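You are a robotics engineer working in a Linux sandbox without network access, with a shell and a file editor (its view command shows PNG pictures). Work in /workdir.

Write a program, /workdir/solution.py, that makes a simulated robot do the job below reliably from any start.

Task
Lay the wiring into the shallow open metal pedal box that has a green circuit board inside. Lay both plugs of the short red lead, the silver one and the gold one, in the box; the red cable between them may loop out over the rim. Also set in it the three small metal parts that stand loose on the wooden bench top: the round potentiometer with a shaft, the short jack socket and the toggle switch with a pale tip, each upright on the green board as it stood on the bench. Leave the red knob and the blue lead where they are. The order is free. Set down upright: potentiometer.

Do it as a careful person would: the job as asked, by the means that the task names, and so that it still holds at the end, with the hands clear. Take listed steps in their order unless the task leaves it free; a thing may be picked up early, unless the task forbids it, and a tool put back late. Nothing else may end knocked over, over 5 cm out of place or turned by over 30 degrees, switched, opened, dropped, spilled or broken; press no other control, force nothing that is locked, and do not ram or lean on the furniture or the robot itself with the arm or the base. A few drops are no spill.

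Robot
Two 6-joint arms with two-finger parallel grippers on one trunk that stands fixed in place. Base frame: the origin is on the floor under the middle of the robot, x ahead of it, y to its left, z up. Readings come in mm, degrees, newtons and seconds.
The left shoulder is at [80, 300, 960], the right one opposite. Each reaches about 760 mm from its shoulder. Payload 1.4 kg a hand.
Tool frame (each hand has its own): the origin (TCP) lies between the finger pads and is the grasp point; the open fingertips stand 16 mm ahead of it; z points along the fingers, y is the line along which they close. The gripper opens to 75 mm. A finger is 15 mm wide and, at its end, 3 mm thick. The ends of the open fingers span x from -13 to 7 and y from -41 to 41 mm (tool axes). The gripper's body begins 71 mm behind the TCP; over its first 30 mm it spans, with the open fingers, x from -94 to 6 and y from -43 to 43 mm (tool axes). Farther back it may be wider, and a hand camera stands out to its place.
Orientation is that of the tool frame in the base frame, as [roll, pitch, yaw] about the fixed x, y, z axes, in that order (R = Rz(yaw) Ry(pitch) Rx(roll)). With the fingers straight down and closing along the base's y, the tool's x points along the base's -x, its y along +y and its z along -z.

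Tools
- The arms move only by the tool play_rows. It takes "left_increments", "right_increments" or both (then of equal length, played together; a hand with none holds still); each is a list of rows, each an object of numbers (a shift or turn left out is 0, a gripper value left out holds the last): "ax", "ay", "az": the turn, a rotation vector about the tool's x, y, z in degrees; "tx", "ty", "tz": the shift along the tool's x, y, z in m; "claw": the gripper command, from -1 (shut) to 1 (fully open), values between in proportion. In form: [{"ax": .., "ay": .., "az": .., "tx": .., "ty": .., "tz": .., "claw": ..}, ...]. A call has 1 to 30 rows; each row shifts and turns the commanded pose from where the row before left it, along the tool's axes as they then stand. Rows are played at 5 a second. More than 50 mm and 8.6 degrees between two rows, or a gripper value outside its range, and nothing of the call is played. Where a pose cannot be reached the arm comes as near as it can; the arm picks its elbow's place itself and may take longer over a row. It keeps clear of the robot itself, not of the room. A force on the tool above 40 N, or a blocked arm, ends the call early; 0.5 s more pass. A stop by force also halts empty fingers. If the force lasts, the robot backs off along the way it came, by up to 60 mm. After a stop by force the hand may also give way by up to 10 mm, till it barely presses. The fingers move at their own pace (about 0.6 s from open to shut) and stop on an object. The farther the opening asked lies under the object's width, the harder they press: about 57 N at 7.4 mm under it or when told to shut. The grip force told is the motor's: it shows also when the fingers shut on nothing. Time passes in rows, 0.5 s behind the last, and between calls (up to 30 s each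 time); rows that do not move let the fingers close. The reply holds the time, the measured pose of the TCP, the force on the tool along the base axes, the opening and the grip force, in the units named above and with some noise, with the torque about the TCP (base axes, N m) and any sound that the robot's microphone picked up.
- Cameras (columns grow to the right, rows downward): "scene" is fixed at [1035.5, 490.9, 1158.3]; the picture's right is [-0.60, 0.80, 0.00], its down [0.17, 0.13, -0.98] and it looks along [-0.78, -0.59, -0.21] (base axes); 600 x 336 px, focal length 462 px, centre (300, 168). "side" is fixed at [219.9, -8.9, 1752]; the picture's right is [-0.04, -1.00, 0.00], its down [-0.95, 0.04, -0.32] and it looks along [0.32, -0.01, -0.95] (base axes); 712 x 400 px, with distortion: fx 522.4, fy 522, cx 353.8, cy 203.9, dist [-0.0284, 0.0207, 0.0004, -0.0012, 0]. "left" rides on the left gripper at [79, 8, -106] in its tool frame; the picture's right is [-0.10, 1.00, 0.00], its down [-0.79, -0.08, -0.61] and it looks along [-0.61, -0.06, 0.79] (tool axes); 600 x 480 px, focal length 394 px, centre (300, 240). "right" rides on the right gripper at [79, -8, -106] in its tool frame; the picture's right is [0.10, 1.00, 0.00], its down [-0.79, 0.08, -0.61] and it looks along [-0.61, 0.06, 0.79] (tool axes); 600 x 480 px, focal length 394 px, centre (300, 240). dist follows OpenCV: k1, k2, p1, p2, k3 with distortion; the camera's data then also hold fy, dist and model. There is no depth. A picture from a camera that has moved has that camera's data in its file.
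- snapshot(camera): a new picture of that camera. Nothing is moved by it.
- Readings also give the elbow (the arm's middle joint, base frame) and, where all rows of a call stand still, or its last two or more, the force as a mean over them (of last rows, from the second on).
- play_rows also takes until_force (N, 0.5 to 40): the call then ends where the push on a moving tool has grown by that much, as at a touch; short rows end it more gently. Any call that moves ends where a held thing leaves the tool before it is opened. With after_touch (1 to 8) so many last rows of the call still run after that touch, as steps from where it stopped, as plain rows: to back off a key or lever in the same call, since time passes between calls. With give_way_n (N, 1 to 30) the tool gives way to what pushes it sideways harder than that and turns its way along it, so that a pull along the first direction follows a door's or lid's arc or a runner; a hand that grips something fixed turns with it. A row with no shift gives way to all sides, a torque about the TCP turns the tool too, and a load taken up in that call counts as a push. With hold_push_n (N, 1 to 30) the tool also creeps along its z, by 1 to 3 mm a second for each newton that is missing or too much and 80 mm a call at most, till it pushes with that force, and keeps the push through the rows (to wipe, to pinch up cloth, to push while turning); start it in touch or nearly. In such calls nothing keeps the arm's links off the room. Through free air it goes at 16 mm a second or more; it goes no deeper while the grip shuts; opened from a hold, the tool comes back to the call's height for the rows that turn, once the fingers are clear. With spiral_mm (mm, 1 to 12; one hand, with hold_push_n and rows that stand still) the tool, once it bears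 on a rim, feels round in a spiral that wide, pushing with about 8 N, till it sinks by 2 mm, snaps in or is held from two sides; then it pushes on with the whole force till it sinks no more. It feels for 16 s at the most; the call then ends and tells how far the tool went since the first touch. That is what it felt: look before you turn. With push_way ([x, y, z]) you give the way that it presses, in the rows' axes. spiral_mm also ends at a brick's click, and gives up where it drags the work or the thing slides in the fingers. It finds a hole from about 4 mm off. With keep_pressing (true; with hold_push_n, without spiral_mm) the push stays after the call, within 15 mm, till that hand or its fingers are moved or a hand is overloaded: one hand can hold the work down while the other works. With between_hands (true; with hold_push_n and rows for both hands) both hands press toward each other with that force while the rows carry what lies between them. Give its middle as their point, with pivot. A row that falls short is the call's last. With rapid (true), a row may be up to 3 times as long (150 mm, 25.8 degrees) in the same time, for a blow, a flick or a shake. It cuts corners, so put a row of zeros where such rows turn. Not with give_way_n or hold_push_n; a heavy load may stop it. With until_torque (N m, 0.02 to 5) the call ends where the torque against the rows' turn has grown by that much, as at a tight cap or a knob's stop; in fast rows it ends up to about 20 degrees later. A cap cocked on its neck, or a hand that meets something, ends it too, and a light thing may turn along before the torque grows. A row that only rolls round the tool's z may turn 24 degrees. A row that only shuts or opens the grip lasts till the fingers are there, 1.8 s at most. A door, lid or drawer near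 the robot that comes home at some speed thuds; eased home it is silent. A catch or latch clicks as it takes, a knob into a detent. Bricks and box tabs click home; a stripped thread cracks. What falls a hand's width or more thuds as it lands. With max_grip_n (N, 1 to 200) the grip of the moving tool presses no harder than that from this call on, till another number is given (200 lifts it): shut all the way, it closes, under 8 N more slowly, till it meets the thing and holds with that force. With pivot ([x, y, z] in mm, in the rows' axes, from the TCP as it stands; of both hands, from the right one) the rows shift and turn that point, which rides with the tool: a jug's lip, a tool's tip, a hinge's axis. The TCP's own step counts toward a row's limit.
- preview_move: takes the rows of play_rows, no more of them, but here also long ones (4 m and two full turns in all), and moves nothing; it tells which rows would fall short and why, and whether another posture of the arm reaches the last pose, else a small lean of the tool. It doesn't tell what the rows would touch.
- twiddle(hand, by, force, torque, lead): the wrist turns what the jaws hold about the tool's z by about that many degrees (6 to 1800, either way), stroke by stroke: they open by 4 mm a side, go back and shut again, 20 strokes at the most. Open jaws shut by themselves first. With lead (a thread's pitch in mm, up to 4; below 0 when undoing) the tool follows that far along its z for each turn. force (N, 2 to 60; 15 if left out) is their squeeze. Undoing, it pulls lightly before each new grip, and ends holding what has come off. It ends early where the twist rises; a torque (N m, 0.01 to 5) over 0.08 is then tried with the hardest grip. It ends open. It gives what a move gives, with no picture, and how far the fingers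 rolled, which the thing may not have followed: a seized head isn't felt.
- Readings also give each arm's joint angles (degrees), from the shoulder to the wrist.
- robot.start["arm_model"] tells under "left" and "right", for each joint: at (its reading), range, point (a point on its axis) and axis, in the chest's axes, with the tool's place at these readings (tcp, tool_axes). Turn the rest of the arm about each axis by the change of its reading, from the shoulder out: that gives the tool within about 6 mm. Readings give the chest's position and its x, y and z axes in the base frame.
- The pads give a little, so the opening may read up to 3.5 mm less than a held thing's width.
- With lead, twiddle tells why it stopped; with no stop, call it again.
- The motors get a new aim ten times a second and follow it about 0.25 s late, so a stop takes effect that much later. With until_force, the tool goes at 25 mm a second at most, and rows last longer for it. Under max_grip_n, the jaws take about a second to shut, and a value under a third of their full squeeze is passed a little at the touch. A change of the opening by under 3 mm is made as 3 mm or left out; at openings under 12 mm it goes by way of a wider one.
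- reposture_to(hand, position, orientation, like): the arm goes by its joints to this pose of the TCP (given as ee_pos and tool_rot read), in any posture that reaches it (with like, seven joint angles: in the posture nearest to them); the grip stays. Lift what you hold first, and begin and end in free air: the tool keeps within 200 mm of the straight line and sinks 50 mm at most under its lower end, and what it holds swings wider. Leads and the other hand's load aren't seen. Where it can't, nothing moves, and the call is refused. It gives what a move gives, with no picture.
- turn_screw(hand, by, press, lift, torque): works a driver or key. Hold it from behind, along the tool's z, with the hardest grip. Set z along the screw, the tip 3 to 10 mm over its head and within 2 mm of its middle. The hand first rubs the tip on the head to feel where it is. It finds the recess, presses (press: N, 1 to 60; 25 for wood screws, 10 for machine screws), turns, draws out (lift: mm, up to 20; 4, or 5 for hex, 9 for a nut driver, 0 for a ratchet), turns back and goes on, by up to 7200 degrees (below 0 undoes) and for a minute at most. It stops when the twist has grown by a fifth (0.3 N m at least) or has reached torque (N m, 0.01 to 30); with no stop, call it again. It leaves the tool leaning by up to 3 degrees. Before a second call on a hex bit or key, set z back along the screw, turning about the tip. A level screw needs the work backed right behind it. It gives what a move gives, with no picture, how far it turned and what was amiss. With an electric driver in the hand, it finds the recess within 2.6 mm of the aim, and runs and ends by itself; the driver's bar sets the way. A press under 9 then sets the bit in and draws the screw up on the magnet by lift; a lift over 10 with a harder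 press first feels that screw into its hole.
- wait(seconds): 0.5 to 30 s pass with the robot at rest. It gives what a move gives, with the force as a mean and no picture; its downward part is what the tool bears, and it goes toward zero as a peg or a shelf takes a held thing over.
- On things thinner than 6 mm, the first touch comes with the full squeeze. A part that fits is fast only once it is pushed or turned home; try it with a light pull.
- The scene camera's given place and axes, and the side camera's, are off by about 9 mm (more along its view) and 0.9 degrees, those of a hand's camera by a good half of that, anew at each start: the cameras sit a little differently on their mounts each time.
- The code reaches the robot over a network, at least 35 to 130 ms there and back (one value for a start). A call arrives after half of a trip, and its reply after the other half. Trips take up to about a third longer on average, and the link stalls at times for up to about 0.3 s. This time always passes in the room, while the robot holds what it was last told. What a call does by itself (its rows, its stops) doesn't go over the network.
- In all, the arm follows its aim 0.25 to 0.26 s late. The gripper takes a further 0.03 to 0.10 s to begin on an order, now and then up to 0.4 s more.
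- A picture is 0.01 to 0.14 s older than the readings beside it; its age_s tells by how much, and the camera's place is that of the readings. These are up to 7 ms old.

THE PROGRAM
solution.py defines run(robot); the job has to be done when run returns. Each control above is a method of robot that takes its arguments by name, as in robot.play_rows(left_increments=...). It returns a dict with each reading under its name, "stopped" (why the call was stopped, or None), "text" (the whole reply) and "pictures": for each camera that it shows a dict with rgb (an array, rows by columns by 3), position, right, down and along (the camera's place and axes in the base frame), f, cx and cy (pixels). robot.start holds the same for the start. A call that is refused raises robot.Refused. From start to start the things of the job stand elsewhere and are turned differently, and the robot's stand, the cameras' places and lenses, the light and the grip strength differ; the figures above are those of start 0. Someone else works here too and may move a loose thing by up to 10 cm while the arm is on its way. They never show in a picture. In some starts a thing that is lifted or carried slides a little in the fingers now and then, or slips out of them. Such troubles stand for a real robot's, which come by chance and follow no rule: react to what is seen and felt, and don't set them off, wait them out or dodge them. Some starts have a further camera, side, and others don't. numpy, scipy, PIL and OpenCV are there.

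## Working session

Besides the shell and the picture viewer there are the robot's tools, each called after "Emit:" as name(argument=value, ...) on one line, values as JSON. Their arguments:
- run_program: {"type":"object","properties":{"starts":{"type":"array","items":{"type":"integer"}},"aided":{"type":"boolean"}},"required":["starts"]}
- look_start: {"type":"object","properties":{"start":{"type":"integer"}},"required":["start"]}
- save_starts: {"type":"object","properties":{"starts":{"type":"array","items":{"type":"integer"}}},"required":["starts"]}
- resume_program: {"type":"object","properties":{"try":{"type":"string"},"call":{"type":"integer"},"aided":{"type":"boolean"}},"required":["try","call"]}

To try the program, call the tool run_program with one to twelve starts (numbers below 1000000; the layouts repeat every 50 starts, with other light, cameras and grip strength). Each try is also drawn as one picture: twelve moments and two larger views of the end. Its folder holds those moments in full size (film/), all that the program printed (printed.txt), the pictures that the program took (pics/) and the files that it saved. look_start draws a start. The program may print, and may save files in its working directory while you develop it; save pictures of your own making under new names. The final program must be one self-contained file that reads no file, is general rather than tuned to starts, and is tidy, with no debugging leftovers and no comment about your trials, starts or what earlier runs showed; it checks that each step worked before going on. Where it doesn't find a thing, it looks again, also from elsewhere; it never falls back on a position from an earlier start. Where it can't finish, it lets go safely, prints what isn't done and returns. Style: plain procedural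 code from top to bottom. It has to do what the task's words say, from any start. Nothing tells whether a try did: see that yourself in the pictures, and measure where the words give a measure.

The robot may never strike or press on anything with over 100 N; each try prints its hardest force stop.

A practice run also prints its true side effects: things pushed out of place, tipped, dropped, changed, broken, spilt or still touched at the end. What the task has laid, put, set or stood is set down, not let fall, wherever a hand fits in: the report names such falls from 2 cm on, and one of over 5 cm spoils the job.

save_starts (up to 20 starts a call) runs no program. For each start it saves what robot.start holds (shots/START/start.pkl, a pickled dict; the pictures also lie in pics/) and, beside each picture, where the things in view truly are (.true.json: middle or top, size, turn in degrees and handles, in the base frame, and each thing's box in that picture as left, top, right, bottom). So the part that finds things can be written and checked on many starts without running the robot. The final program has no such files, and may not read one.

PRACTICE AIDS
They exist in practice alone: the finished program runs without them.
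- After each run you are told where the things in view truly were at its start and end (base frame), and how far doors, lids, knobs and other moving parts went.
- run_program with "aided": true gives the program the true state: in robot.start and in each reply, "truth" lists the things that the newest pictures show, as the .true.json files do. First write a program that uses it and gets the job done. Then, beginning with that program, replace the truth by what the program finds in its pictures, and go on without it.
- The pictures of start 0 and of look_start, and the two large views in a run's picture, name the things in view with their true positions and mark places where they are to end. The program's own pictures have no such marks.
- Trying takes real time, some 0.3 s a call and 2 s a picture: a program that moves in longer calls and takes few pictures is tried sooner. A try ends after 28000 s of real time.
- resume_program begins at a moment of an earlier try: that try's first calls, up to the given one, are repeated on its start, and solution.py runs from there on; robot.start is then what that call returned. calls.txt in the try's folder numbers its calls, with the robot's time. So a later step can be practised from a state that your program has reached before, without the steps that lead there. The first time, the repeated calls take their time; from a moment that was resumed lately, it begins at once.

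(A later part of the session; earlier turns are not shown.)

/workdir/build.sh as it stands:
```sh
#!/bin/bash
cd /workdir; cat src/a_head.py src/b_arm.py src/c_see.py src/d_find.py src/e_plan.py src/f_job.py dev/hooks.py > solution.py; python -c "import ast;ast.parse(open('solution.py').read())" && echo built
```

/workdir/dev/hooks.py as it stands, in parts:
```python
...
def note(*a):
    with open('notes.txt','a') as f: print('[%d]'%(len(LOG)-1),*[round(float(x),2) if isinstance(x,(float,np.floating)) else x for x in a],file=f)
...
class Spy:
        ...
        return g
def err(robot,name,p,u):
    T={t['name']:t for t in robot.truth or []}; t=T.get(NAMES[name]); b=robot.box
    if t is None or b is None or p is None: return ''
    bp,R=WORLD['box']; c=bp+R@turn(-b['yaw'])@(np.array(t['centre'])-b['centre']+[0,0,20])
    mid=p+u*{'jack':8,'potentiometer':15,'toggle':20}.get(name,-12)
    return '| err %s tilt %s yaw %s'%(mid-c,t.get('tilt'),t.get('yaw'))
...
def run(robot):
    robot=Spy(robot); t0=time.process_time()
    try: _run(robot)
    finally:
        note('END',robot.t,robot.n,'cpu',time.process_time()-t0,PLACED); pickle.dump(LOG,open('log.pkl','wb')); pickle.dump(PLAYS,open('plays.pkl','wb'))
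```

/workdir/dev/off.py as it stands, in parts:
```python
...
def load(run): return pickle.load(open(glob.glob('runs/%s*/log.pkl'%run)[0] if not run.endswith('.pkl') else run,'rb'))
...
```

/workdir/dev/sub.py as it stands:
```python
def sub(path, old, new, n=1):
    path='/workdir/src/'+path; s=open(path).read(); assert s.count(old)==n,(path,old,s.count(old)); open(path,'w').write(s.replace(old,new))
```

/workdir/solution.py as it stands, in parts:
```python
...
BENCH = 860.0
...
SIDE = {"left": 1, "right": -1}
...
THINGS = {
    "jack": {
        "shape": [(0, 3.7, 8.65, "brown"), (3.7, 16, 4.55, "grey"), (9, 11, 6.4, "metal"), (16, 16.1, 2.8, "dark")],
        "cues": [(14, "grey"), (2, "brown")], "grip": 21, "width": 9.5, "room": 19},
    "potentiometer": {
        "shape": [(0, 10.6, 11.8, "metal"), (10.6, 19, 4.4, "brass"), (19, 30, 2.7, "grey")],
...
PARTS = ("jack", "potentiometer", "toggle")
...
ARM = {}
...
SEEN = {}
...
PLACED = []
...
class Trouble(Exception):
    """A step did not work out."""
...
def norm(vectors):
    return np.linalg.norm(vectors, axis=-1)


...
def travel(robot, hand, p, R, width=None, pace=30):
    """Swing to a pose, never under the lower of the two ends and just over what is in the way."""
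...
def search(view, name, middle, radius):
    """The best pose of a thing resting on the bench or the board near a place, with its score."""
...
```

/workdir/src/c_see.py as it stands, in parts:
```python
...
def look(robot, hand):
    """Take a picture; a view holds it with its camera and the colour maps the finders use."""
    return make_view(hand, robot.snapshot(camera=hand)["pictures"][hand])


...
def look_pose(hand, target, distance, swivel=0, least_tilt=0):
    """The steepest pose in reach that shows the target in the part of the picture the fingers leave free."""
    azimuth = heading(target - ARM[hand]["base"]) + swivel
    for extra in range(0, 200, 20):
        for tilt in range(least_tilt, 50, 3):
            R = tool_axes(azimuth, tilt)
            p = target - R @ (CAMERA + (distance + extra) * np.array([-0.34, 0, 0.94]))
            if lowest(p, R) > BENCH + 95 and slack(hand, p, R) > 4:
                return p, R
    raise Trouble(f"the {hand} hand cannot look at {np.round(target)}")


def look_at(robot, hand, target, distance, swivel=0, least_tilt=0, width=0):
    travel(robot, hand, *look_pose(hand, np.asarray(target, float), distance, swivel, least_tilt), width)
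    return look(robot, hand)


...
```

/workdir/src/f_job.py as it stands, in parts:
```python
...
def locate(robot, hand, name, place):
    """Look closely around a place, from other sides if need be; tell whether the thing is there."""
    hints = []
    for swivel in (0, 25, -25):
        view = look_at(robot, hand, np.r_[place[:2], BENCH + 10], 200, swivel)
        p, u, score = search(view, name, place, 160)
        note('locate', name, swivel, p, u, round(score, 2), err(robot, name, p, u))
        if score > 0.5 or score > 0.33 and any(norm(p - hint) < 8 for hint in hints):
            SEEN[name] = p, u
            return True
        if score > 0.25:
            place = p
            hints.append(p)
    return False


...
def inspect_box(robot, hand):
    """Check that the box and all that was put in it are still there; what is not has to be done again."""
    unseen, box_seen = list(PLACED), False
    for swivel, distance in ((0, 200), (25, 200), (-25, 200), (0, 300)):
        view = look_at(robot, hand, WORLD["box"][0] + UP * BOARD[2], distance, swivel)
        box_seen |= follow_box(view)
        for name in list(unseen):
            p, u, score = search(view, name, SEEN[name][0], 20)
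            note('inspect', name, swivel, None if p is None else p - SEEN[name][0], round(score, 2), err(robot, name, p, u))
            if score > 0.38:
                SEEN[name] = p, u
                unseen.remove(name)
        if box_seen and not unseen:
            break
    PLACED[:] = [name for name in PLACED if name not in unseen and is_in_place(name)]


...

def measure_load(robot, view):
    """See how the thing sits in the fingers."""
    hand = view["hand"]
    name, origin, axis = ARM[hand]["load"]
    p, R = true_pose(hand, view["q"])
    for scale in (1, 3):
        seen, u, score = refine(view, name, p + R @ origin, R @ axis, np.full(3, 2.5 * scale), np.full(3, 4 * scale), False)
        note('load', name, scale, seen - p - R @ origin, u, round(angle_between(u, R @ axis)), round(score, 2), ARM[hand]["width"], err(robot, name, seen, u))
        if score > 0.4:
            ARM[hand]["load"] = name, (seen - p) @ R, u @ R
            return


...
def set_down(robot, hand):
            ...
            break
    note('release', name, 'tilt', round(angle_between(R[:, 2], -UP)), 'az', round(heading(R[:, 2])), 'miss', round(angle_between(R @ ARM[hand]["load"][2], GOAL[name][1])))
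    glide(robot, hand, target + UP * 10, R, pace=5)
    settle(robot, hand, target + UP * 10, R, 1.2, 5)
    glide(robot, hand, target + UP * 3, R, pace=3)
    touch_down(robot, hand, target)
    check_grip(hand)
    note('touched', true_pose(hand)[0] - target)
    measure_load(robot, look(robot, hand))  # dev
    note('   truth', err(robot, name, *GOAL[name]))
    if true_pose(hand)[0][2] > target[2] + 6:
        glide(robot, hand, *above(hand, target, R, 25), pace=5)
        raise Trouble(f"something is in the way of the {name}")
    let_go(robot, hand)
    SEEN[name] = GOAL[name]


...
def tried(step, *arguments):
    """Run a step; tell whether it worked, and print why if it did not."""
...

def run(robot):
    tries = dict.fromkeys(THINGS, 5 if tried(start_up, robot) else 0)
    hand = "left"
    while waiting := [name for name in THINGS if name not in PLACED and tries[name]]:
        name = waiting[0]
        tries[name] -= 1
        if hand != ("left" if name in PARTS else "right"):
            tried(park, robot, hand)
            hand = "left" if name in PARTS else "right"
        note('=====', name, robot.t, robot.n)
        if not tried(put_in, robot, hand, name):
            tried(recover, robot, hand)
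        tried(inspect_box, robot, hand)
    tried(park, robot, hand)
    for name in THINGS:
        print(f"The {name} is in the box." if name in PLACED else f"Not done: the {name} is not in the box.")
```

```bash
cd /workdir && for s in 25 27 29 50 52; do echo "== $s"; grep -E "DROP|fell|TROUBLE|END|STOPPED" runs/019_start$s/notes.txt | cut -c1-170; done
```

```text
== 25
[16] DROP jack 18 20 [610.2 -91.3 911.3] 13.96
[17]    fell [([619.0, -89.0, 896.0], 0)]
[17] TROUBLE injected drop
[24] DROP potentiometer 3 12 [578.8 -45.5 878.4] -32.59
[25]    fell [([604.0, -59.0, 869.0], 115)]
[25] TROUBLE injected drop
[38] TROUBLE the potentiometer is not to be found
[51] TROUBLE the potentiometer is not to be found
[64] TROUBLE the potentiometer is not to be found
[77] TROUBLE the potentiometer is not to be found
[81] DROP toggle 2 34 [695.7 127.3 862.1] -206.01
[82]    fell [([690.0, 134.0, 880.0], 2)]
[82] TROUBLE injected drop
[85] TROUBLE something is in the way of the toggle
[98] DROP silver plug 6 19 [ 556.8 -214.7  891.5] -38.1
[99]    fell [([539.0, -207.0, 868.0], 90)]
[99] TROUBLE injected drop
[109] DROP gold plug 11 11 [ 601.3 -157.1  914. ] 18.66
[110]    fell [([596.0, -151.0, 896.0], 90)]
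[110] TROUBLE injected drop
[113] END 452.7 333 cpu 37.86 ['jack', 'toggle', 'silver plug', 'gold plug']
== 27
[16] DROP jack 18 30 [603.3 109.7 893.1] -73.37
[17]    fell [([597.0, 110.0, 868.0], 0)]
[17] TROUBLE injected drop
[28] DROP potentiometer 11 25 [553.9 133.  906.3] -58.86
[29]    fell [([592.0, 175.0, 872.0], 90)]
[29] TROUBLE injected drop
[42] TROUBLE the potentiometer is not to be found
[55] TROUBLE the potentiometer is not to be found
[68] TROUBLE the potentiometer is not to be found
[81] TROUBLE the potentiometer is not to be found
[85] DROP toggle 10 17 [548.6  69.6 904.3] -5.74
[86]    fell [([591.0, 76.0, 867.0], 90)]
[86] TROUBLE injected drop
[105] TROUBLE the left hand cannot look at [ 648. -355.  870.]
[124] TROUBLE the left hand cannot look at [ 650. -358.  870.]
[143] TROUBLE the left hand cannot look at [ 651. -357.  870.]
[162] TROUBLE the left hand cannot look at [ 630. -354.  870.]
[169] DROP silver plug 19 19 [541.6 -11.3 913.8] 31.76
[170]    fell [([523.0, -12.0, 897.0], 92)]
[170] TROUBLE injected drop
[176] DROP gold plug 1 13 [ 533.2 -122.5  877.8] -38.21
[177]    fell [([515.0, -123.0, 868.0], 87)]
[177] TROUBLE injected drop
[185] END 656.8 461 cpu 51.93 ['jack', 'silver plug', 'gold plug']
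== 29
[19] DROP jack 21 24 [542.8  38.4 904. ] 4.76
[20]    fell [([536.0, 11.0, 895.0], 109)]
[20] TROUBLE injected drop
[39] TROUBLE the jack is not to be found
[55] TROUBLE the jack is not to be found
[68] TROUBLE the jack is not to be found
[84] TROUBLE the jack is not to be found
[88] DROP potentiometer 17 17 [512.6   5.7 906.5] 26.5
[89]    fell [([509.0, 6.0, 903.0], 0)]
[89] TROUBLE injected drop
[96] DROP toggle 13 22 [550.9  95.5 883.4] -48.8
[97]    fell [([545.0, 95.0, 880.0], 0)]
[97] TROUBLE injected drop
[111] DROP silver plug 8 19 [515.9 -85.6 899.9] -32.54
[112]    fell [([498.0, -87.0, 872.0], 74)]
[112] TROUBLE injected drop
[131] TROUBLE the fingers do not get down to the gold plug
[136] TROUBLE the fingers do not get down to the gold plug
[140] TROUBLE the fingers do not get down to the gold plug
[145] DROP gold plug 1 13 [603.2 -63.9 871.3] -20.02
[146]    fell [([589.0, -77.0, 868.0], 87)]
[146] TROUBLE injected drop
[153] END 591.2 417 cpu 50.71 ['potentiometer', 'toggle', 'silver plug', 'gold plug']
== 50
[15] DROP jack 8 23 [560.6 128.1 882.9] -113.39
[16]    fell [([562.0, 132.0, 868.0], 0)]
[16] TROUBLE injected drop
[26] DROP potentiometer 6 21 [518.8  94.1 880. ] -78.74
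[27]    fell [([501.0, 100.0, 869.0], 114)]
[27] TROUBLE injected drop
[40] TROUBLE the potentiometer is not to be found
[53] TROUBLE the potentiometer is not to be found
[66] TROUBLE the potentiometer is not to be found
[79] TROUBLE the potentiometer is not to be found
[83] DROP toggle 14 14 [544.1  -6.8 901.3] 23.04
[84]    fell [([550.0, -2.0, 908.0], 0)]
[84] TROUBLE injected drop
[97] DROP silver plug 12 20 [570.7 -97.4 905.3] -16.61
[98]    fell [([558.0, -94.0, 868.0], 90)]
[98] TROUBLE injected drop
[108] DROP gold plug 7 13 [ 588.8 -104.8  896.5] -25.46
[109]    fell [([585.0, -105.0, 868.0], 88)]
[109] TROUBLE injected drop
[116] END 445.6 320 cpu 37.72 ['jack', 'toggle', 'silver plug', 'gold plug']
== 52
[16] DROP jack 14 24 [551.4   3.6 900.8] -20.41
[17]    fell [([544.0, 6.0, 868.0], 0)]
[17] TROUBLE injected drop
[28] DROP potentiometer 13 15 [557.1 -66.4 917.5] 26.82
[29]    fell [([575.0, -82.0, 903.0], 0)]
[29] TROUBLE injected drop
[39] DROP toggle 5 29 [500.3 135.2 881.7] -144.49
[40]    fell [([510.0, 114.0, 869.0], 90)]
[40] TROUBLE injected drop
[59] TROUBLE the toggle is not to be found
[72] TROUBLE the toggle is not to be found
[91] TROUBLE the toggle is not to be found
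[110] TROUBLE the toggle is not to be found
[117] DROP silver plug 11 16 [ 552.9 -129.5  911.9] 6.87
[118]    fell [([528.0, -122.0, 895.0], 90)]
[118] TROUBLE injected drop
[122] TROUBLE the fingers got no proper hold of the silver plug
[126] TROUBLE the fingers do not get down to the silver plug
[137] TROUBLE the fingers do not get down to the gold plug
[141] TROUBLE the fingers do not get down to the gold plug
[145] TROUBLE the right arm was stopped (None)
[145] TROUBLE the right arm was stopped (None)
[149] TROUBLE the fingers do not get down to the gold plug
[154] TROUBLE the fingers do not get down to the gold plug
[155] END 542.8 389 cpu 57.16 ['jack', 'potentiometer', 'silver plug']
```

```bash
cd /workdir && cat dev/truths.py | head -30; python - <<'E'
import json,glob,numpy as np
rows={}
for d in sorted(glob.glob('shots/*'),key=lambda s:int(s.split('/')[1])):
    T={}
    for f in glob.glob(d+'/pics/*.true.json'):
        j=json.load(open(f)); j=j if isinstance(j,list) else j.get('things',j)
        for t in j: T[t['name']]=t
    for n,t in T.items(): rows.setdefault(n,[]).append(t.get('centre') or t.get('top'))
for n,v in rows.items():
    v=np.array(v,float); rl=np.hypot(v[:,0]-60,v[:,1]-300); rr=np.hypot(v[:,0]-60,v[:,1]+300)
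    print('%-26s n=%d x %4.0f..%4.0f y %4.0f..%4.0f z %4.0f..%4.0f  rL %3.0f..%3.0f rR %3.0f..%3.0f'%(n,len(v),v[:,0].min(),v[:,0].max(),v[:,1].min(),v[:,1].max(),v[:,2].min(),v[:,2].max(),rl.min(),rl.max(),rr.min(),rr.max()))
E
```

```text
import json,glob,numpy as np
def truths():
    out={}
    for d in sorted(glob.glob('/workdir/shots/*'),key=lambda s:int(s.split('/')[-1])):
        T={}
        for f in glob.glob(d+'/pics/*.true.json'):
            t=json.load(open(f)); t=t if isinstance(t,list) else t.get('things',t)
            for x in t: T.setdefault(x['name'],x)
        out[int(d.split('/')[-1])]=T
    return out
red lead silver plug       n=27 x  413.. 513 y -235..-135 z  867.. 867  rL 560..701 rR 390..482
open pedal chassis         n=27 x  423.. 628 y -120..  35 z  880.. 880  rL 493..684 rR 451..620
red lead gold plug         n=27 x  413.. 513 y -295..-195 z  867.. 867  rL 608..748 rR 368..465
potentiometer              n=27 x  395.. 614 y  -38.. 235 z  875.. 875  rL 409..614 rR 469..764
spare jack                 n=27 x  371.. 683 y   34.. 328 z  868.. 868  rL 318..625 rR 551..861
spare toggle               n=27 x  437.. 693 y  -79.. 267 z  880.. 880  rL 426..653 rR 484..796
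blue lead silver plug      n=27 x  413.. 513 y -375..-275 z  867.. 867  rL 675..813 rR 354..459
spare knob                 n=27 x  420.. 520 y  180.. 280 z  867.. 867  rL 361..475 rR 631..740
blue lead gold plug        n=26 x  413.. 513 y -435..-335 z  867.. 867  rL 727..863 rR 355..473
blue lead                  n=27 x  525.. 625 y -399..-299 z  864.. 864  rL 758..899 rR 465..574
red lead                   n=27 x  525.. 625 y -259..-159 z  864.. 864  rL 653..795 rR 486..582
rechargeable battery       n=27 x  450.. 550 y -615..-455 z  889.. 889  rL 850..1038 rR 420..583
battery holder             n=26 x  450.. 550 y -600..-500 z  871.. 871  rL 890..1025 rR 438..575
guitar lead silver plug    n=14 x  631.. 731 y -207..-107 z  867.. 867  rL 701..841 rR 603..686
battery tester             n=2 x  630.. 680 y -500..-450 z  901.. 901  rL 942..1012 rR 589..651
electric guitar            n=1 x  788.. 788 y  524.. 524 z  888.. 888  rL 762..762 rR 1100..1100
battery tester contact arm n=1 x  704.. 704 y -500..-500 z  947.. 947  rL 1027..1027 rR 674..674
polishing cloth            n=1 x  735.. 735 y  510.. 510 z  863.. 863  rL 707..707 rR 1054..1054
```

```bash
cd /workdir && python - <<'E'
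import sys; sys.path.insert(0,'dev')
from sub import sub
sub('c_see.py','''    """The steepest pose in reach that shows the target in the part of the picture the fingers leave free."""''','''    """The steepest pose in reach, if any, that shows the target where the fingers leave the picture free."""''')
sub('c_see.py','''                return p, R
    raise Trouble(f"the {hand} hand cannot look at {np.round(target)}")
''','''                return p, R
    return None
''')
sub('c_see.py','''    travel(robot, hand, *look_pose(hand, np.asarray(target, float), distance, swivel, least_tilt), width)
''','''    pose = look_pose(hand, np.asarray(target, float), distance, swivel, least_tilt)
    if pose is None:
        raise Trouble(f"the {hand} hand cannot look at {np.round(target)}")
    travel(robot, hand, *pose, width)
''')
sub('f_job.py','''        view = look_at(robot, hand, np.r_[place[:2], BENCH + 10], 200, swivel)
        p, u, score = search(view, name, place, 160)
''','''        target = np.r_[place[:2], BENCH + 10]
        if look_pose(hand, target, 200, swivel) is None:
            continue
        p, u, score = search(look_at(robot, hand, target, 200, swivel), name, place, 160)
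''')
sub('f_job.py','((0, 200), (25, 200), (-25, 200), (0, 300))','((0, 215), (25, 200), (-25, 200), (0, 300))')
sub('f_job.py','def measure_load(robot, view):','def measure_load(view):')
sub('f_job.py','measure_load(robot, view)\n','measure_load(view)\n')
sub('f_job.py','measure_load(robot, look(robot, hand))  # dev','measure_load(look(robot, hand))  # dev')
sub('f_job.py','ARM[hand]["width"], err(robot, name, seen, u))','ARM[hand]["width"], err(None, name, seen, u))')
sub('f_job.py','''def run(robot):
    tries = dict.fromkeys(THINGS, 5 if tried(start_up, robot) else 0)
    hand = "left"
    while waiting := [name for name in THINGS if name not in PLACED and tries[name]]:
        name = waiting[0]
        tries[name] -= 1
        if hand != ("left" if name in PARTS else "right"):
            tried(park, robot, hand)
            hand = "left" if name in PARTS else "right"
''','''def choose_hand(name):
    """The left hand takes the parts and the right one the plugs, unless a thing lies too far from it."""
    hand = "left" if name in PARTS else "right"
    if name not in SEEN:
        return hand
    return min(SIDE, key=lambda other: max(norm((SEEN[name][0] - ARM[other]["base"])[:2]), 655) - (other == hand))


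def run(robot):
    tries = dict.fromkeys(THINGS, 5 if tried(start_up, robot) else 0)
    hand = "left"
    while waiting := [name for name in THINGS if name not in PLACED and tries[name]]:
        name = waiting[0]
        tries[name] -= 1
        if hand != choose_hand(name):
            tried(park, robot, hand)
            hand = choose_hand(name)
''')
s=open('dev/hooks.py').read()
s=s.replace("def err(robot,name,p,u):\n","SPY=[]\ndef err(robot,name,p,u):\n    robot=SPY[0]\n").replace("robot=Spy(robot); t0","robot=Spy(robot); SPY.append(robot); t0")
open('dev/hooks.py','w').write(s)
E
cat > final.sh <<'E'
#!/bin/bash
cd /workdir; python - <<'P'
import re,ast
text=''.join(open('src/%s.py'%n).read() for n in ('a_head','b_arm','c_see','d_find','e_plan','f_job'))
lines=[l for l in text.split('\n') if not l.lstrip().startswith('note(') and not l.endswith('# dev')]
text=re.sub(r'\n{4,}','\n\n\n','\n'.join(lines)).rstrip()+'\n'
ast.parse(text); assert 'note(' not in text and 'err(' not in text
open('solution.py','w').write(text); print('final',len(text.split('\n')),'lines, longest',max(map(len,text.split('\n'))))
P
E
chmod +x final.sh; ./final.sh; python -m pyflakes solution.py 2>&1 | head; cp solution.py keep_v1.py
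```

```text
final 1218 lines, longest 134
python3.13: No module named pyflakes
```

Emit:
run_program(starts=[7,19,28,30,31,32])

```text
start 7: the simulator could not run this start; take another

start 19: the simulator could not run this start; take another

start 28: the simulator could not run this start; take another

start 30: the program ran to its end; ended at 409 s after 290 calls; force stops 0; side effects: spare jack tipped; spare jack was dropped, not set down; picture: runs/020_start30/film.png
truly, at the start (base frame, mm): red lead silver plug middle [513.0, -135.0, 867.0], turned -90.0 degrees; open pedal chassis middle [548.0, -1.0, 880.0], turned -178.0 degrees; red lead gold plug middle [513.0, -195.0, 867.0], turned 90.0 degrees; potentiometer middle [487.0, 159.0, 875.0], turned 132.0 degrees; spare jack middle [680.0, 147.0, 868.0], turned 42.0 degrees; spare toggle middle [604.0, 250.0, 880.0], turned -79.0 degrees; blue lead silver plug middle [513.0, -275.0, 867.0], turned -90.0 degrees; spare knob middle [520.0, 280.0, 867.0], turned 90.0 degrees; blue lead gold plug middle [513.0, -335.0, 867.0], turned 90.0 degrees; rechargeable battery middle [550.0, -455.0, 889.0], turned -90.0 degrees; blue lead middle [625.0, -299.0, 864.0]; rechargeable battery middle [550.0, -485.0, 889.0], turned -90.0 degrees; battery holder middle [550.0, -500.0, 871.0], turned -90.0 degrees; rechargeable battery middle [550.0, -515.0, 889.0], turned -90.0 degrees; red lead middle [625.0, -159.0, 864.0]; rechargeable battery middle [550.0, -545.0, 889.0], turned -90.0 degrees
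truly, at the end (base frame, mm): red lead silver plug middle [558.0, -4.0, 896.0], turned 108.0 degrees; open pedal chassis middle [548.0, -5.0, 880.0], turned 180.0 degrees; red lead gold plug middle [558.0, -27.0, 896.0], turned 84.0 degrees; potentiometer middle [536.0, 13.0, 903.0], turned 116.0 degrees; spare jack middle [594.0, 109.0, 867.0], turned -175.0 degrees; spare toggle middle [509.0, -6.0, 908.0], turned -106.0 degrees; blue lead gold plug middle [513.0, -335.0, 867.0], turned 90.0 degrees; blue lead silver plug middle [513.0, -275.0, 867.0], turned -90.0 degrees; spare knob middle [520.0, 280.0, 867.0], turned 90.0 degrees; rechargeable battery middle [550.0, -455.0, 889.0], turned -90.0 degrees; rechargeable battery middle [550.0, -485.0, 889.0], turned -90.0 degrees; rechargeable battery middle [550.0, -515.0, 889.0], turned -90.0 degrees; battery holder middle [550.0, -500.0, 871.0], turned -90.0 degrees; rechargeable battery middle [550.0, -545.0, 889.0], turned -90.0 degrees; blue lead middle [625.0, -299.0, 864.0]; guitar pickup middle [540.0, -670.0, 869.0], turned -100.0 degrees
truly, parts that move: tuner power switch turns from -12 (shut) to 12 (open) degrees: -12 at the start, -12 to -12 on the way, -12 at the end; guitar volume knob turns from 0 (shut) to 300 (open) degrees: 300 at the start, 300 to 300 on the way, 300 at the end; guitar tone knob turns from 0 (shut) to 300 (open) degrees: 300 at the start, 300 to 300 on the way, 300 at the end
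Trouble: the fingers got no proper hold of the jack
Trouble: the fingers got no proper hold of the jack
Trouble: the jack is not to be found
Not done: the jack is not in the box.
The potentiometer is in the box.
The toggle is in the box.
The silver plug is in the box.
The gold plug is in the box.

start 31: the program ran to its end; ended at 211 s after 133 calls; force stops 0; side effects: none; picture: runs/020_start31/film.png
truly, at the start (base frame, mm): red lead silver plug middle [463.0, -135.0, 867.0], turned -90.0 degrees; open pedal chassis middle [475.0, 84.0, 880.0], turned -2.0 degrees; red lead gold plug middle [463.0, -195.0, 867.0], turned 90.0 degrees; potentiometer middle [539.0, 170.0, 875.0], turned 29.0 degrees; spare jack middle [516.0, 220.0, 868.0], turned -162.0 degrees; spare toggle middle [569.0, 71.0, 880.0], turned -129.0 degrees; spare knob middle [470.0, 280.0, 867.0], turned 90.0 degrees; blue lead silver plug middle [463.0, -275.0, 867.0], turned -90.0 degrees; blue lead gold plug middle [463.0, -335.0, 867.0], turned 90.0 degrees; blue lead middle [575.0, -299.0, 864.0]; rechargeable battery middle [500.0, -455.0, 889.0], turned -90.0 degrees; rechargeable battery middle [500.0, -485.0, 889.0], turned -90.0 degrees; battery holder middle [500.0, -500.0, 871.0], turned -90.0 degrees; red lead middle [575.0, -159.0, 864.0]; rechargeable battery middle [500.0, -515.0, 889.0], turned -90.0 degrees; rechargeable battery middle [500.0, -545.0, 889.0], turned -90.0 degrees
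truly, at the end (base frame, mm): red lead silver plug middle [463.0, 76.0, 896.0], turned -135.0 degrees; open pedal chassis middle [475.0, 82.0, 880.0], turned -2.0 degrees; red lead gold plug middle [461.0, 49.0, 896.0], turned -122.0 degrees; potentiometer middle [497.0, 106.0, 903.0], turned 19.0 degrees; spare jack middle [469.0, 104.0, 896.0], turned -173.0 degrees; spare toggle middle [439.0, 107.0, 908.0], turned -139.0 degrees; blue lead gold plug middle [463.0, -335.0, 867.0], turned 90.0 degrees; spare knob middle [470.0, 280.0, 867.0], turned 90.0 degrees; blue lead silver plug middle [463.0, -275.0, 867.0], turned -90.0 degrees; rechargeable battery middle [500.0, -455.0, 889.0], turned -90.0 degrees; rechargeable battery middle [500.0, -485.0, 889.0], turned -90.0 degrees; rechargeable battery middle [500.0, -515.0, 889.0], turned -90.0 degrees; battery holder middle [500.0, -500.0, 871.0], turned -90.0 degrees; rechargeable battery middle [500.0, -545.0, 889.0], turned -90.0 degrees; blue lead middle [575.0, -299.0, 864.0]; guitar pickup middle [490.0, -670.0, 869.0], turned -100.0 degrees
truly, parts that move: tuner power switch turns from -12 (shut) to 12 (open) degrees: -12 at the start, -12 to -12 on the way, -12 at the end; guitar volume knob turns from 0 (shut) to 300 (open) degrees: 300 at the start, 300 to 300 on the way, 300 at the end; top blue cabinet drawer slides from 0 (shut) to 315 (open) mm: 0 at the start, 0 to 0 on the way, 0 at the end
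The jack is in the box.
The potentiometer is in the box.
The toggle is in the box.
The silver plug is in the box.
The gold plug is in the box.

start 32: the program ran to its end; ended at 214 s after 143 calls; force stops 0; side effects: none; picture: runs/020_start32/film.png
truly, at the start (base frame, mm): red lead silver plug middle [463.0, -185.0, 867.0], turned -90.0 degrees; open pedal chassis middle [449.0, -4.0, 880.0], turned 65.0 degrees; red lead gold plug middle [463.0, -245.0, 867.0], turned 90.0 degrees; potentiometer middle [419.0, 106.0, 875.0], turned 54.0 degrees; spare jack middle [565.0, 216.0, 868.0], turned 99.0 degrees; spare toggle middle [644.0, 196.0, 880.0], turned 1.0 degrees; blue lead silver plug middle [463.0, -325.0, 867.0], turned -90.0 degrees; spare knob middle [470.0, 230.0, 867.0], turned 90.0 degrees; blue lead gold plug middle [463.0, -385.0, 867.0], turned 90.0 degrees; blue lead middle [575.0, -349.0, 864.0]; red lead middle [575.0, -209.0, 864.0]; rechargeable battery middle [500.0, -505.0, 889.0], turned -90.0 degrees; rechargeable battery middle [500.0, -535.0, 889.0], turned -90.0 degrees; battery holder middle [500.0, -550.0, 871.0], turned -90.0 degrees; rechargeable battery middle [500.0, -565.0, 889.0], turned -90.0 degrees; rechargeable battery middle [500.0, -595.0, 889.0], turned -90.0 degrees
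truly, at the end (base frame, mm): red lead silver plug middle [446.0, -7.0, 896.0], turned 75.0 degrees; open pedal chassis middle [451.0, -2.0, 880.0], turned 65.0 degrees; red lead gold plug middle [429.0, -36.0, 896.0], turned 61.0 degrees; potentiometer middle [434.0, 16.0, 903.0], turned 42.0 degrees; spare jack middle [443.0, 42.0, 896.0], turned 89.0 degrees; spare toggle middle [459.0, 28.0, 908.0], turned -21.0 degrees; blue lead gold plug middle [463.0, -385.0, 867.0], turned 90.0 degrees; blue lead silver plug middle [463.0, -325.0, 867.0], turned -90.0 degrees; spare knob middle [470.0, 230.0, 867.0], turned 90.0 degrees; rechargeable battery middle [500.0, -505.0, 889.0], turned -90.0 degrees; rechargeable battery middle [500.0, -535.0, 889.0], turned -90.0 degrees; battery holder middle [500.0, -550.0, 871.0], turned -90.0 degrees; rechargeable battery middle [500.0, -565.0, 889.0], turned -90.0 degrees; blue lead middle [575.0, -349.0, 864.0]; rechargeable battery middle [500.0, -595.0, 889.0], turned -90.0 degrees; red lead middle [541.0, -58.0, 885.0]
truly, parts that move: tuner power switch turns from -12 (shut) to 12 (open) degrees: -12 at the start, -12 to -12 on the way, -12 at the end; guitar volume knob turns from 0 (shut) to 300 (open) degrees: 300 at the start, 300 to 300 on the way, 300 at the end; guitar tone knob turns from 0 (shut) to 300 (open) degrees: 300 at the start, 300 to 300 on the way, 300 at the end
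The jack is in the box.
The potentiometer is in the box.
The toggle is in the box.
The silver plug is in the box.
The gold plug is in the box.
```

```bash
cd /workdir && ls runs/020_start30 runs/020_start30/pics | head -60; sed -n 1,140p runs/020_start30/calls.txt | cut -c1-200
```

```text
runs/020_start30:
calls.txt
film
film.png
pics
printed.txt
solution.py

runs/020_start30/pics:
000_left.json
000_left.png
000_right.json
000_right.png
000_scene.json
000_scene.png
000_side.json
000_side.png
008_right.json
008_right.png
010_right.json
010_right.png
013_right.json
013_right.png
015_right.json
015_right.png
018_right.json
018_right.png
022_left.json
022_left.png
025_left.json
025_left.png
027_left.json
027_left.png
030_left.json
030_left.png
032_left.json
032_left.png
035_left.json
035_left.png
037_left.json
037_left.png
039_left.json
039_left.png
042_left.json
042_left.png
044_left.json
044_left.png
053_left.json
053_left.png
061_left.json
061_left.png
063_left.json
063_left.png
065_left.json
065_left.png
068_left.json
068_left.png
072_left.json
072_left.png
076_left.json
1 1.5 s play_rows
2 3.7 s play_rows
3 5.0 s play_rows
4 7.2 s play_rows
5 11.0 s play_rows
6 11.1 s snapshot
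7 13.9 s play_rows
8 13.9 s snapshot
9 16.7 s play_rows
10 16.8 s snapshot
11 21.4 s play_rows
12 21.5 s snapshot
13 24.4 s play_rows
14 24.5 s snapshot
15 29.5 s play_rows
16 33.5 s play_rows
17 33.6 s snapshot
18 36.0 s play_rows
19 36.0 s snapshot
20 38.9 s play_rows
21 39.0 s snapshot
22 43.2 s play_rows
23 43.2 s snapshot
24 46.2 s play_rows
25 46.3 s snapshot
26 49.5 s play_rows
27 49.5 s snapshot
28 51.8 s play_rows
29 51.9 s snapshot
30 54.1 s play_rows
31 54.1 s snapshot
32 56.4 s play_rows
33 56.5 s snapshot
34 59.9 s play_rows
35 60.0 s snapshot
36 62.5 s play_rows
37 63.2 s play_rows
38 64.0 s play_rows
39 64.8 s play_rows
40 65.6 s play_rows
41 66.4 s play_rows
42 67.2 s play_rows
43 67.2 s snapshot
44 69.5 s play_rows
45 70.9 s play_rows
46 72.7 s play_rows
47 74.4 s play_rows
48 77.2 s play_rows
49 77.2 s snapshot
50 79.6 s play_rows
51 79.6 s snapshot
52 82.0 s play_rows
53 82.0 s snapshot
54 86.1 s play_rows
55 86.2 s snapshot
56 88.4 s play_rows
57 89.2 s play_rows
58 90.0 s play_rows
59 90.1 s snapshot
60 91.2 s play_rows
61 91.9 s play_rows
62 92.0 s snapshot
63 93.1 s play_rows
64 93.9 s play_rows
65 94.6 s play_rows
66 94.7 s snapshot
67 97.2 s play_rows
68 98.4 s play_rows
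69 103.4 s play_rows
70 103.5 s snapshot
71 105.3 s play_rows
72 105.4 s snapshot
73 108.0 s play_rows
74 108.0 s snapshot
75 109.4 s play_rows
76 109.5 s snapshot
77 111.1 s play_rows
78 112.2 s play_rows
79 113.2 s play_rows
80 114.6 s play_rows
81 116.4 s play_rows
82 119.0 s play_rows
83 119.1 s snapshot
84 121.4 s play_rows
85 121.5 s snapshot
86 125.0 s play_rows
87 125.1 s snapshot
88 127.4 s play_rows
89 127.5 s snapshot
90 129.2 s play_rows
91 129.3 s snapshot
92 133.4 s play_rows
93 133.4 s snapshot
94 135.9 s play_rows
95 136.7 s play_rows
96 137.5 s play_rows
97 137.6 s snapshot
98 139.8 s play_rows
99 142.1 s play_rows
100 143.9 s play_rows
101 145.5 s play_rows
102 148.2 s play_rows
103 148.2 s snapshot
104 150.0 s play_rows
105 150.1 s snapshot
106 155.2 s play_rows
107 155.2 s snapshot
108 157.5 s play_rows
109 158.3 s play_rows
110 159.1 s play_rows
111 159.8 s play_rows
112 160.6 s play_rows
113 161.4 s play_rows
114 162.2 s play_rows
115 162.2 s snapshot
116 164.7 s play_rows
117 165.7 s play_rows
118 169.9 s play_rows
119 170.0 s snapshot
120 172.1 s play_rows
121 172.1 s snapshot
122 174.3 s play_rows
123 174.4 s snapshot
124 175.7 s play_rows
125 176.9 s play_rows
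126 177.9 s play_rows
127 179.3 s play_rows
128 181.0 s play_rows
129 183.7 s play_rows
130 183.7 s snapshot
131 186.1 s play_rows
132 186.2 s snapshot
133 189.8 s play_rows
134 189.9 s snapshot
135 192.2 s play_rows
136 192.2 s snapshot
137 193.9 s play_rows
138 194.0 s snapshot
139 196.5 s play_rows
140 196.5 s snapshot
```

View /workdir/runs/020_start30/film.png

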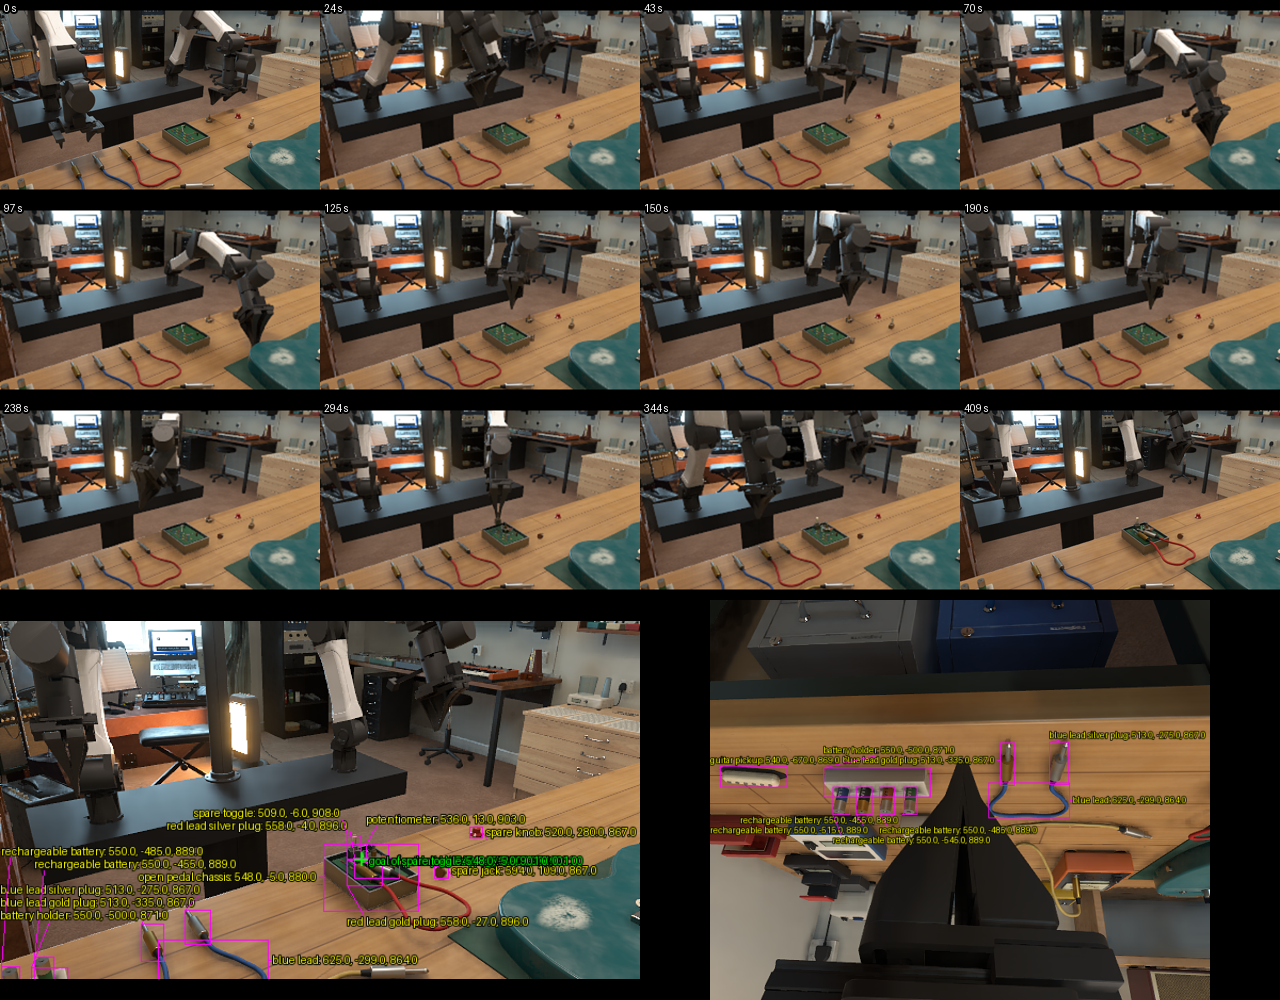

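```bash
cd /workdir && cat > dev/pics.py <<'E'
import sys,glob,cv2,numpy as np
run,cols,size,a,b=sys.argv[1],int(sys.argv[2]),int(sys.argv[3]),int(sys.argv[4]),int(sys.argv[5])
fs=[f for f in sorted(glob.glob('/workdir/runs/%s/pics/*.png'%run)) if a<=int(f.split('/')[-1][:3])<=b]
ims=[]
for f in fs:
    im=cv2.imread(f)[::-1,::-1][120:460,110:490]; im=cv2.resize(im,(size,int(size*340/380))).copy(); cv2.putText(im,f.split('/')[-1][:-4],(4,14),0,.5,(0,255,255),1); ims.append(im)
while len(ims)%cols: ims.append(ims[0]*0)
cv2.imwrite('/workdir/m.png',np.vstack([np.hstack(ims[i:i+cols]) for i in range(0,len(ims),cols)])); print(len(fs))
E
ls runs/020_start30/pics/*.png | xargs -n1 basename | tr '\n' ' '; python dev/pics.py 020_start30 5 320 39 150
```

```text
000_left.png 000_right.png 000_scene.png 000_side.png 008_right.png 010_right.png 013_right.png 015_right.png 018_right.png 022_left.png 025_left.png 027_left.png 030_left.png 032_left.png 035_left.png 037_left.png 039_left.png 042_left.png 044_left.png 053_left.png 061_left.png 063_left.png 065_left.png 068_left.png 072_left.png 076_left.png 080_left.png 086_left.png 088_left.png 090_left.png 093_left.png 101_left.png 103_left.png 106_left.png 108_left.png 110_left.png 113_left.png 117_left.png 124_left.png 127_left.png 129_left.png 138_left.png 143_left.png 145_left.png 147_left.png 155_left.png 157_left.png 160_left.png 162_left.png 164_left.png 166_left.png 169_left.png 171_left.png 173_left.png 175_left.png 178_left.png 180_left.png 182_left.png 184_left.png 187_left.png 189_left.png 191_left.png 193_left.png 195_left.png 199_left.png 201_left.png 203_left.png 212_left.png 216_left.png 227_left.png 229_left.png 232_left.png 236_left.png 242_left.png 249_left.png 251_left.png 253_left.png 256_left.png 258_left.png 260_left.png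 263_left.png 267_left.png 276_left.png 279_right.png 282_right.png 284_right.png 286_right.png 290_right.png 294_right.png 302_right.png 304_right.png 306_right.png 308_right.png 310_right.png 315_right.png 319_right.png 326_right.png 329_right.png 29
```

View /workdir/m.png

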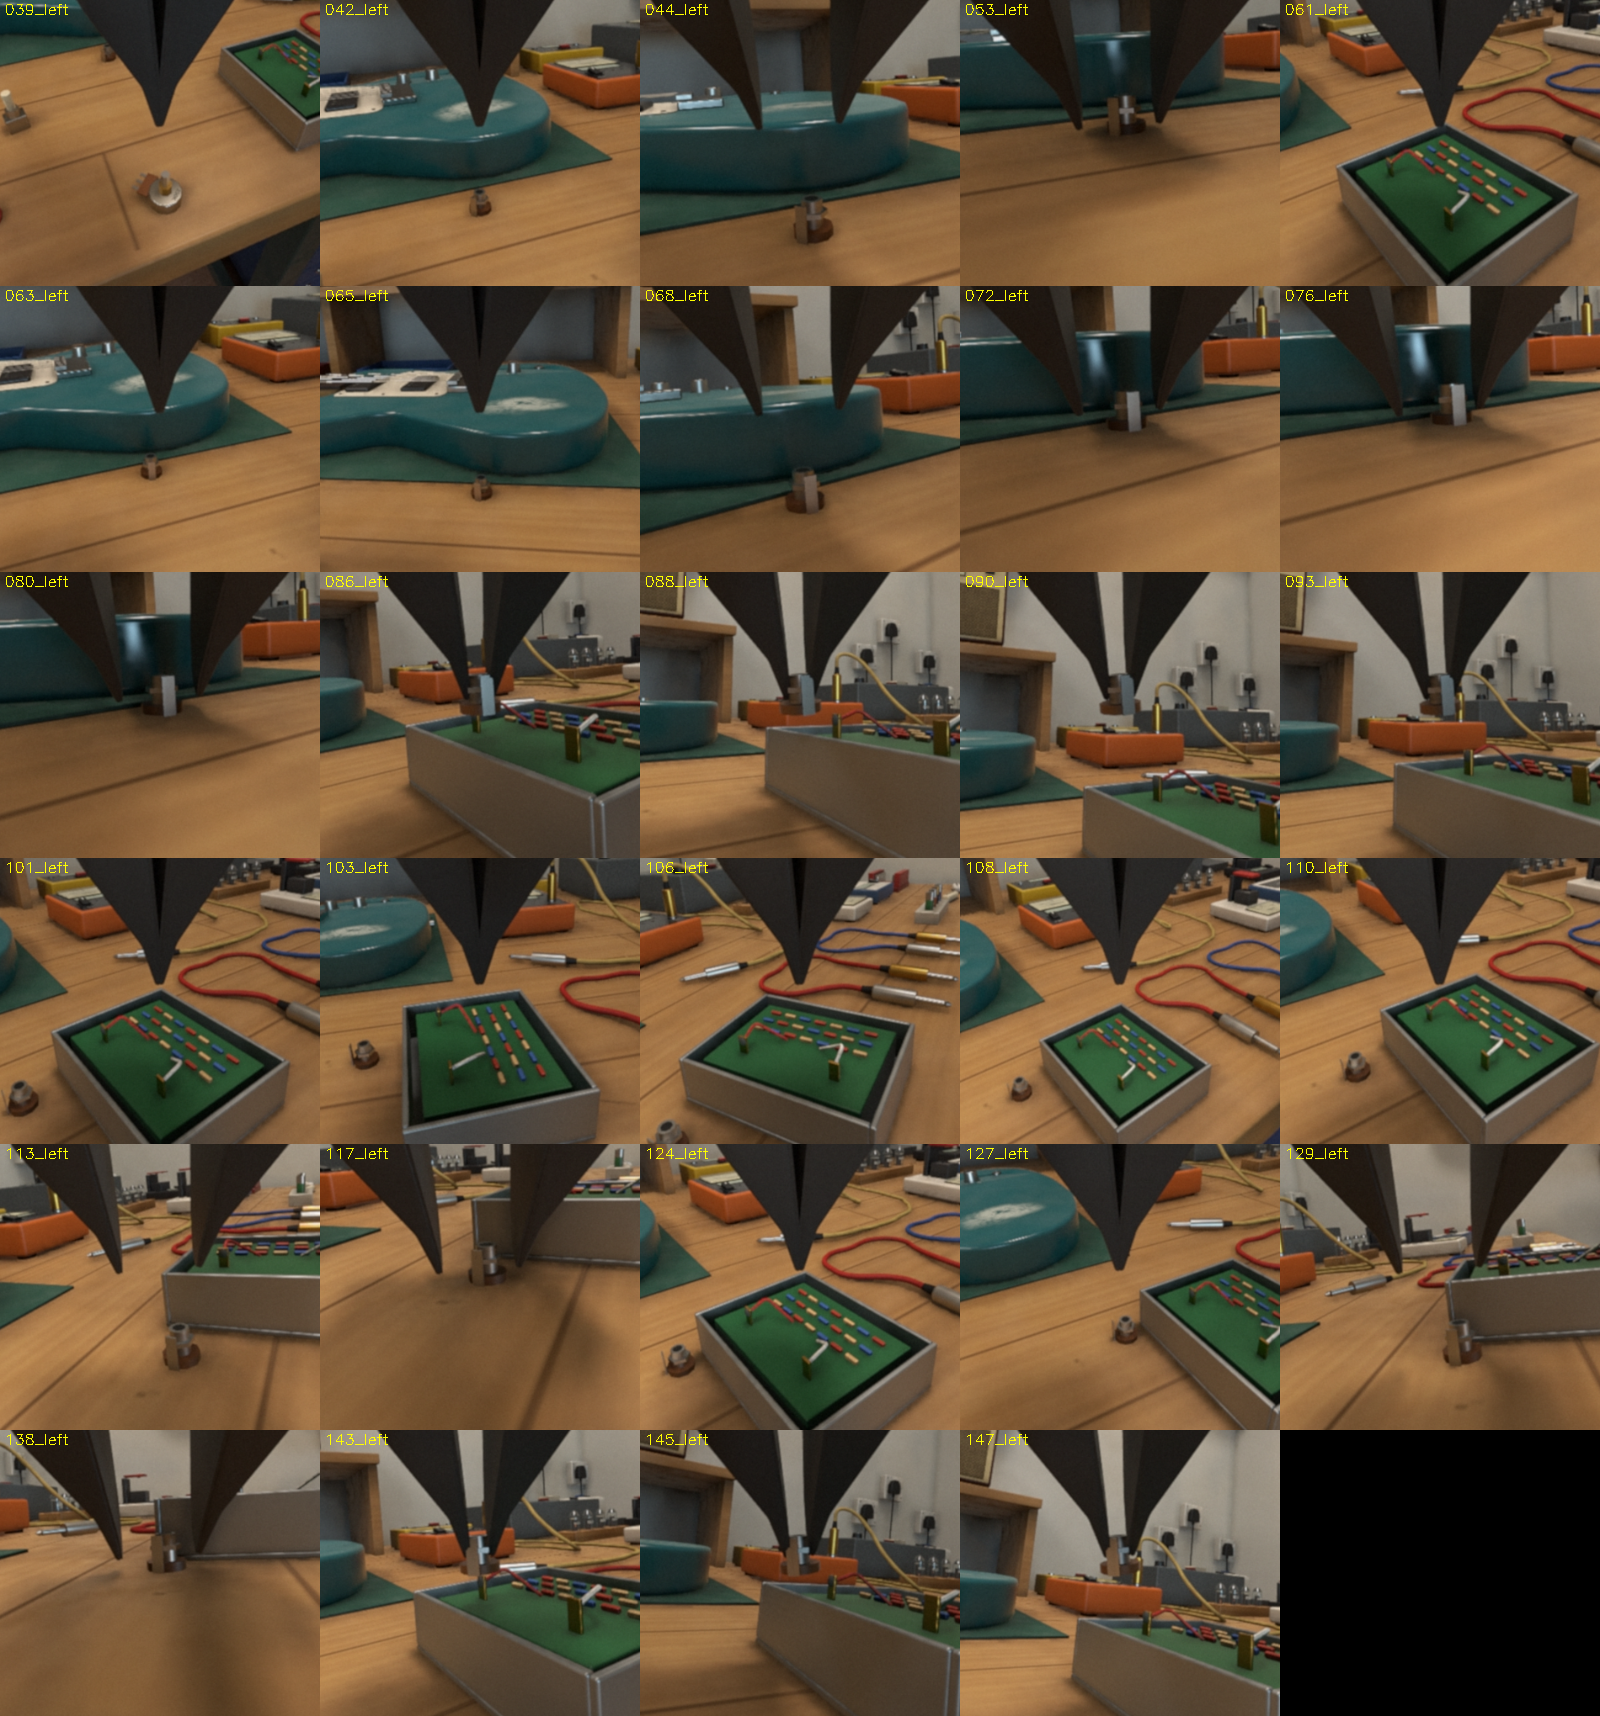

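```bash
cd /workdir && ./build.sh
```

```text
built
```

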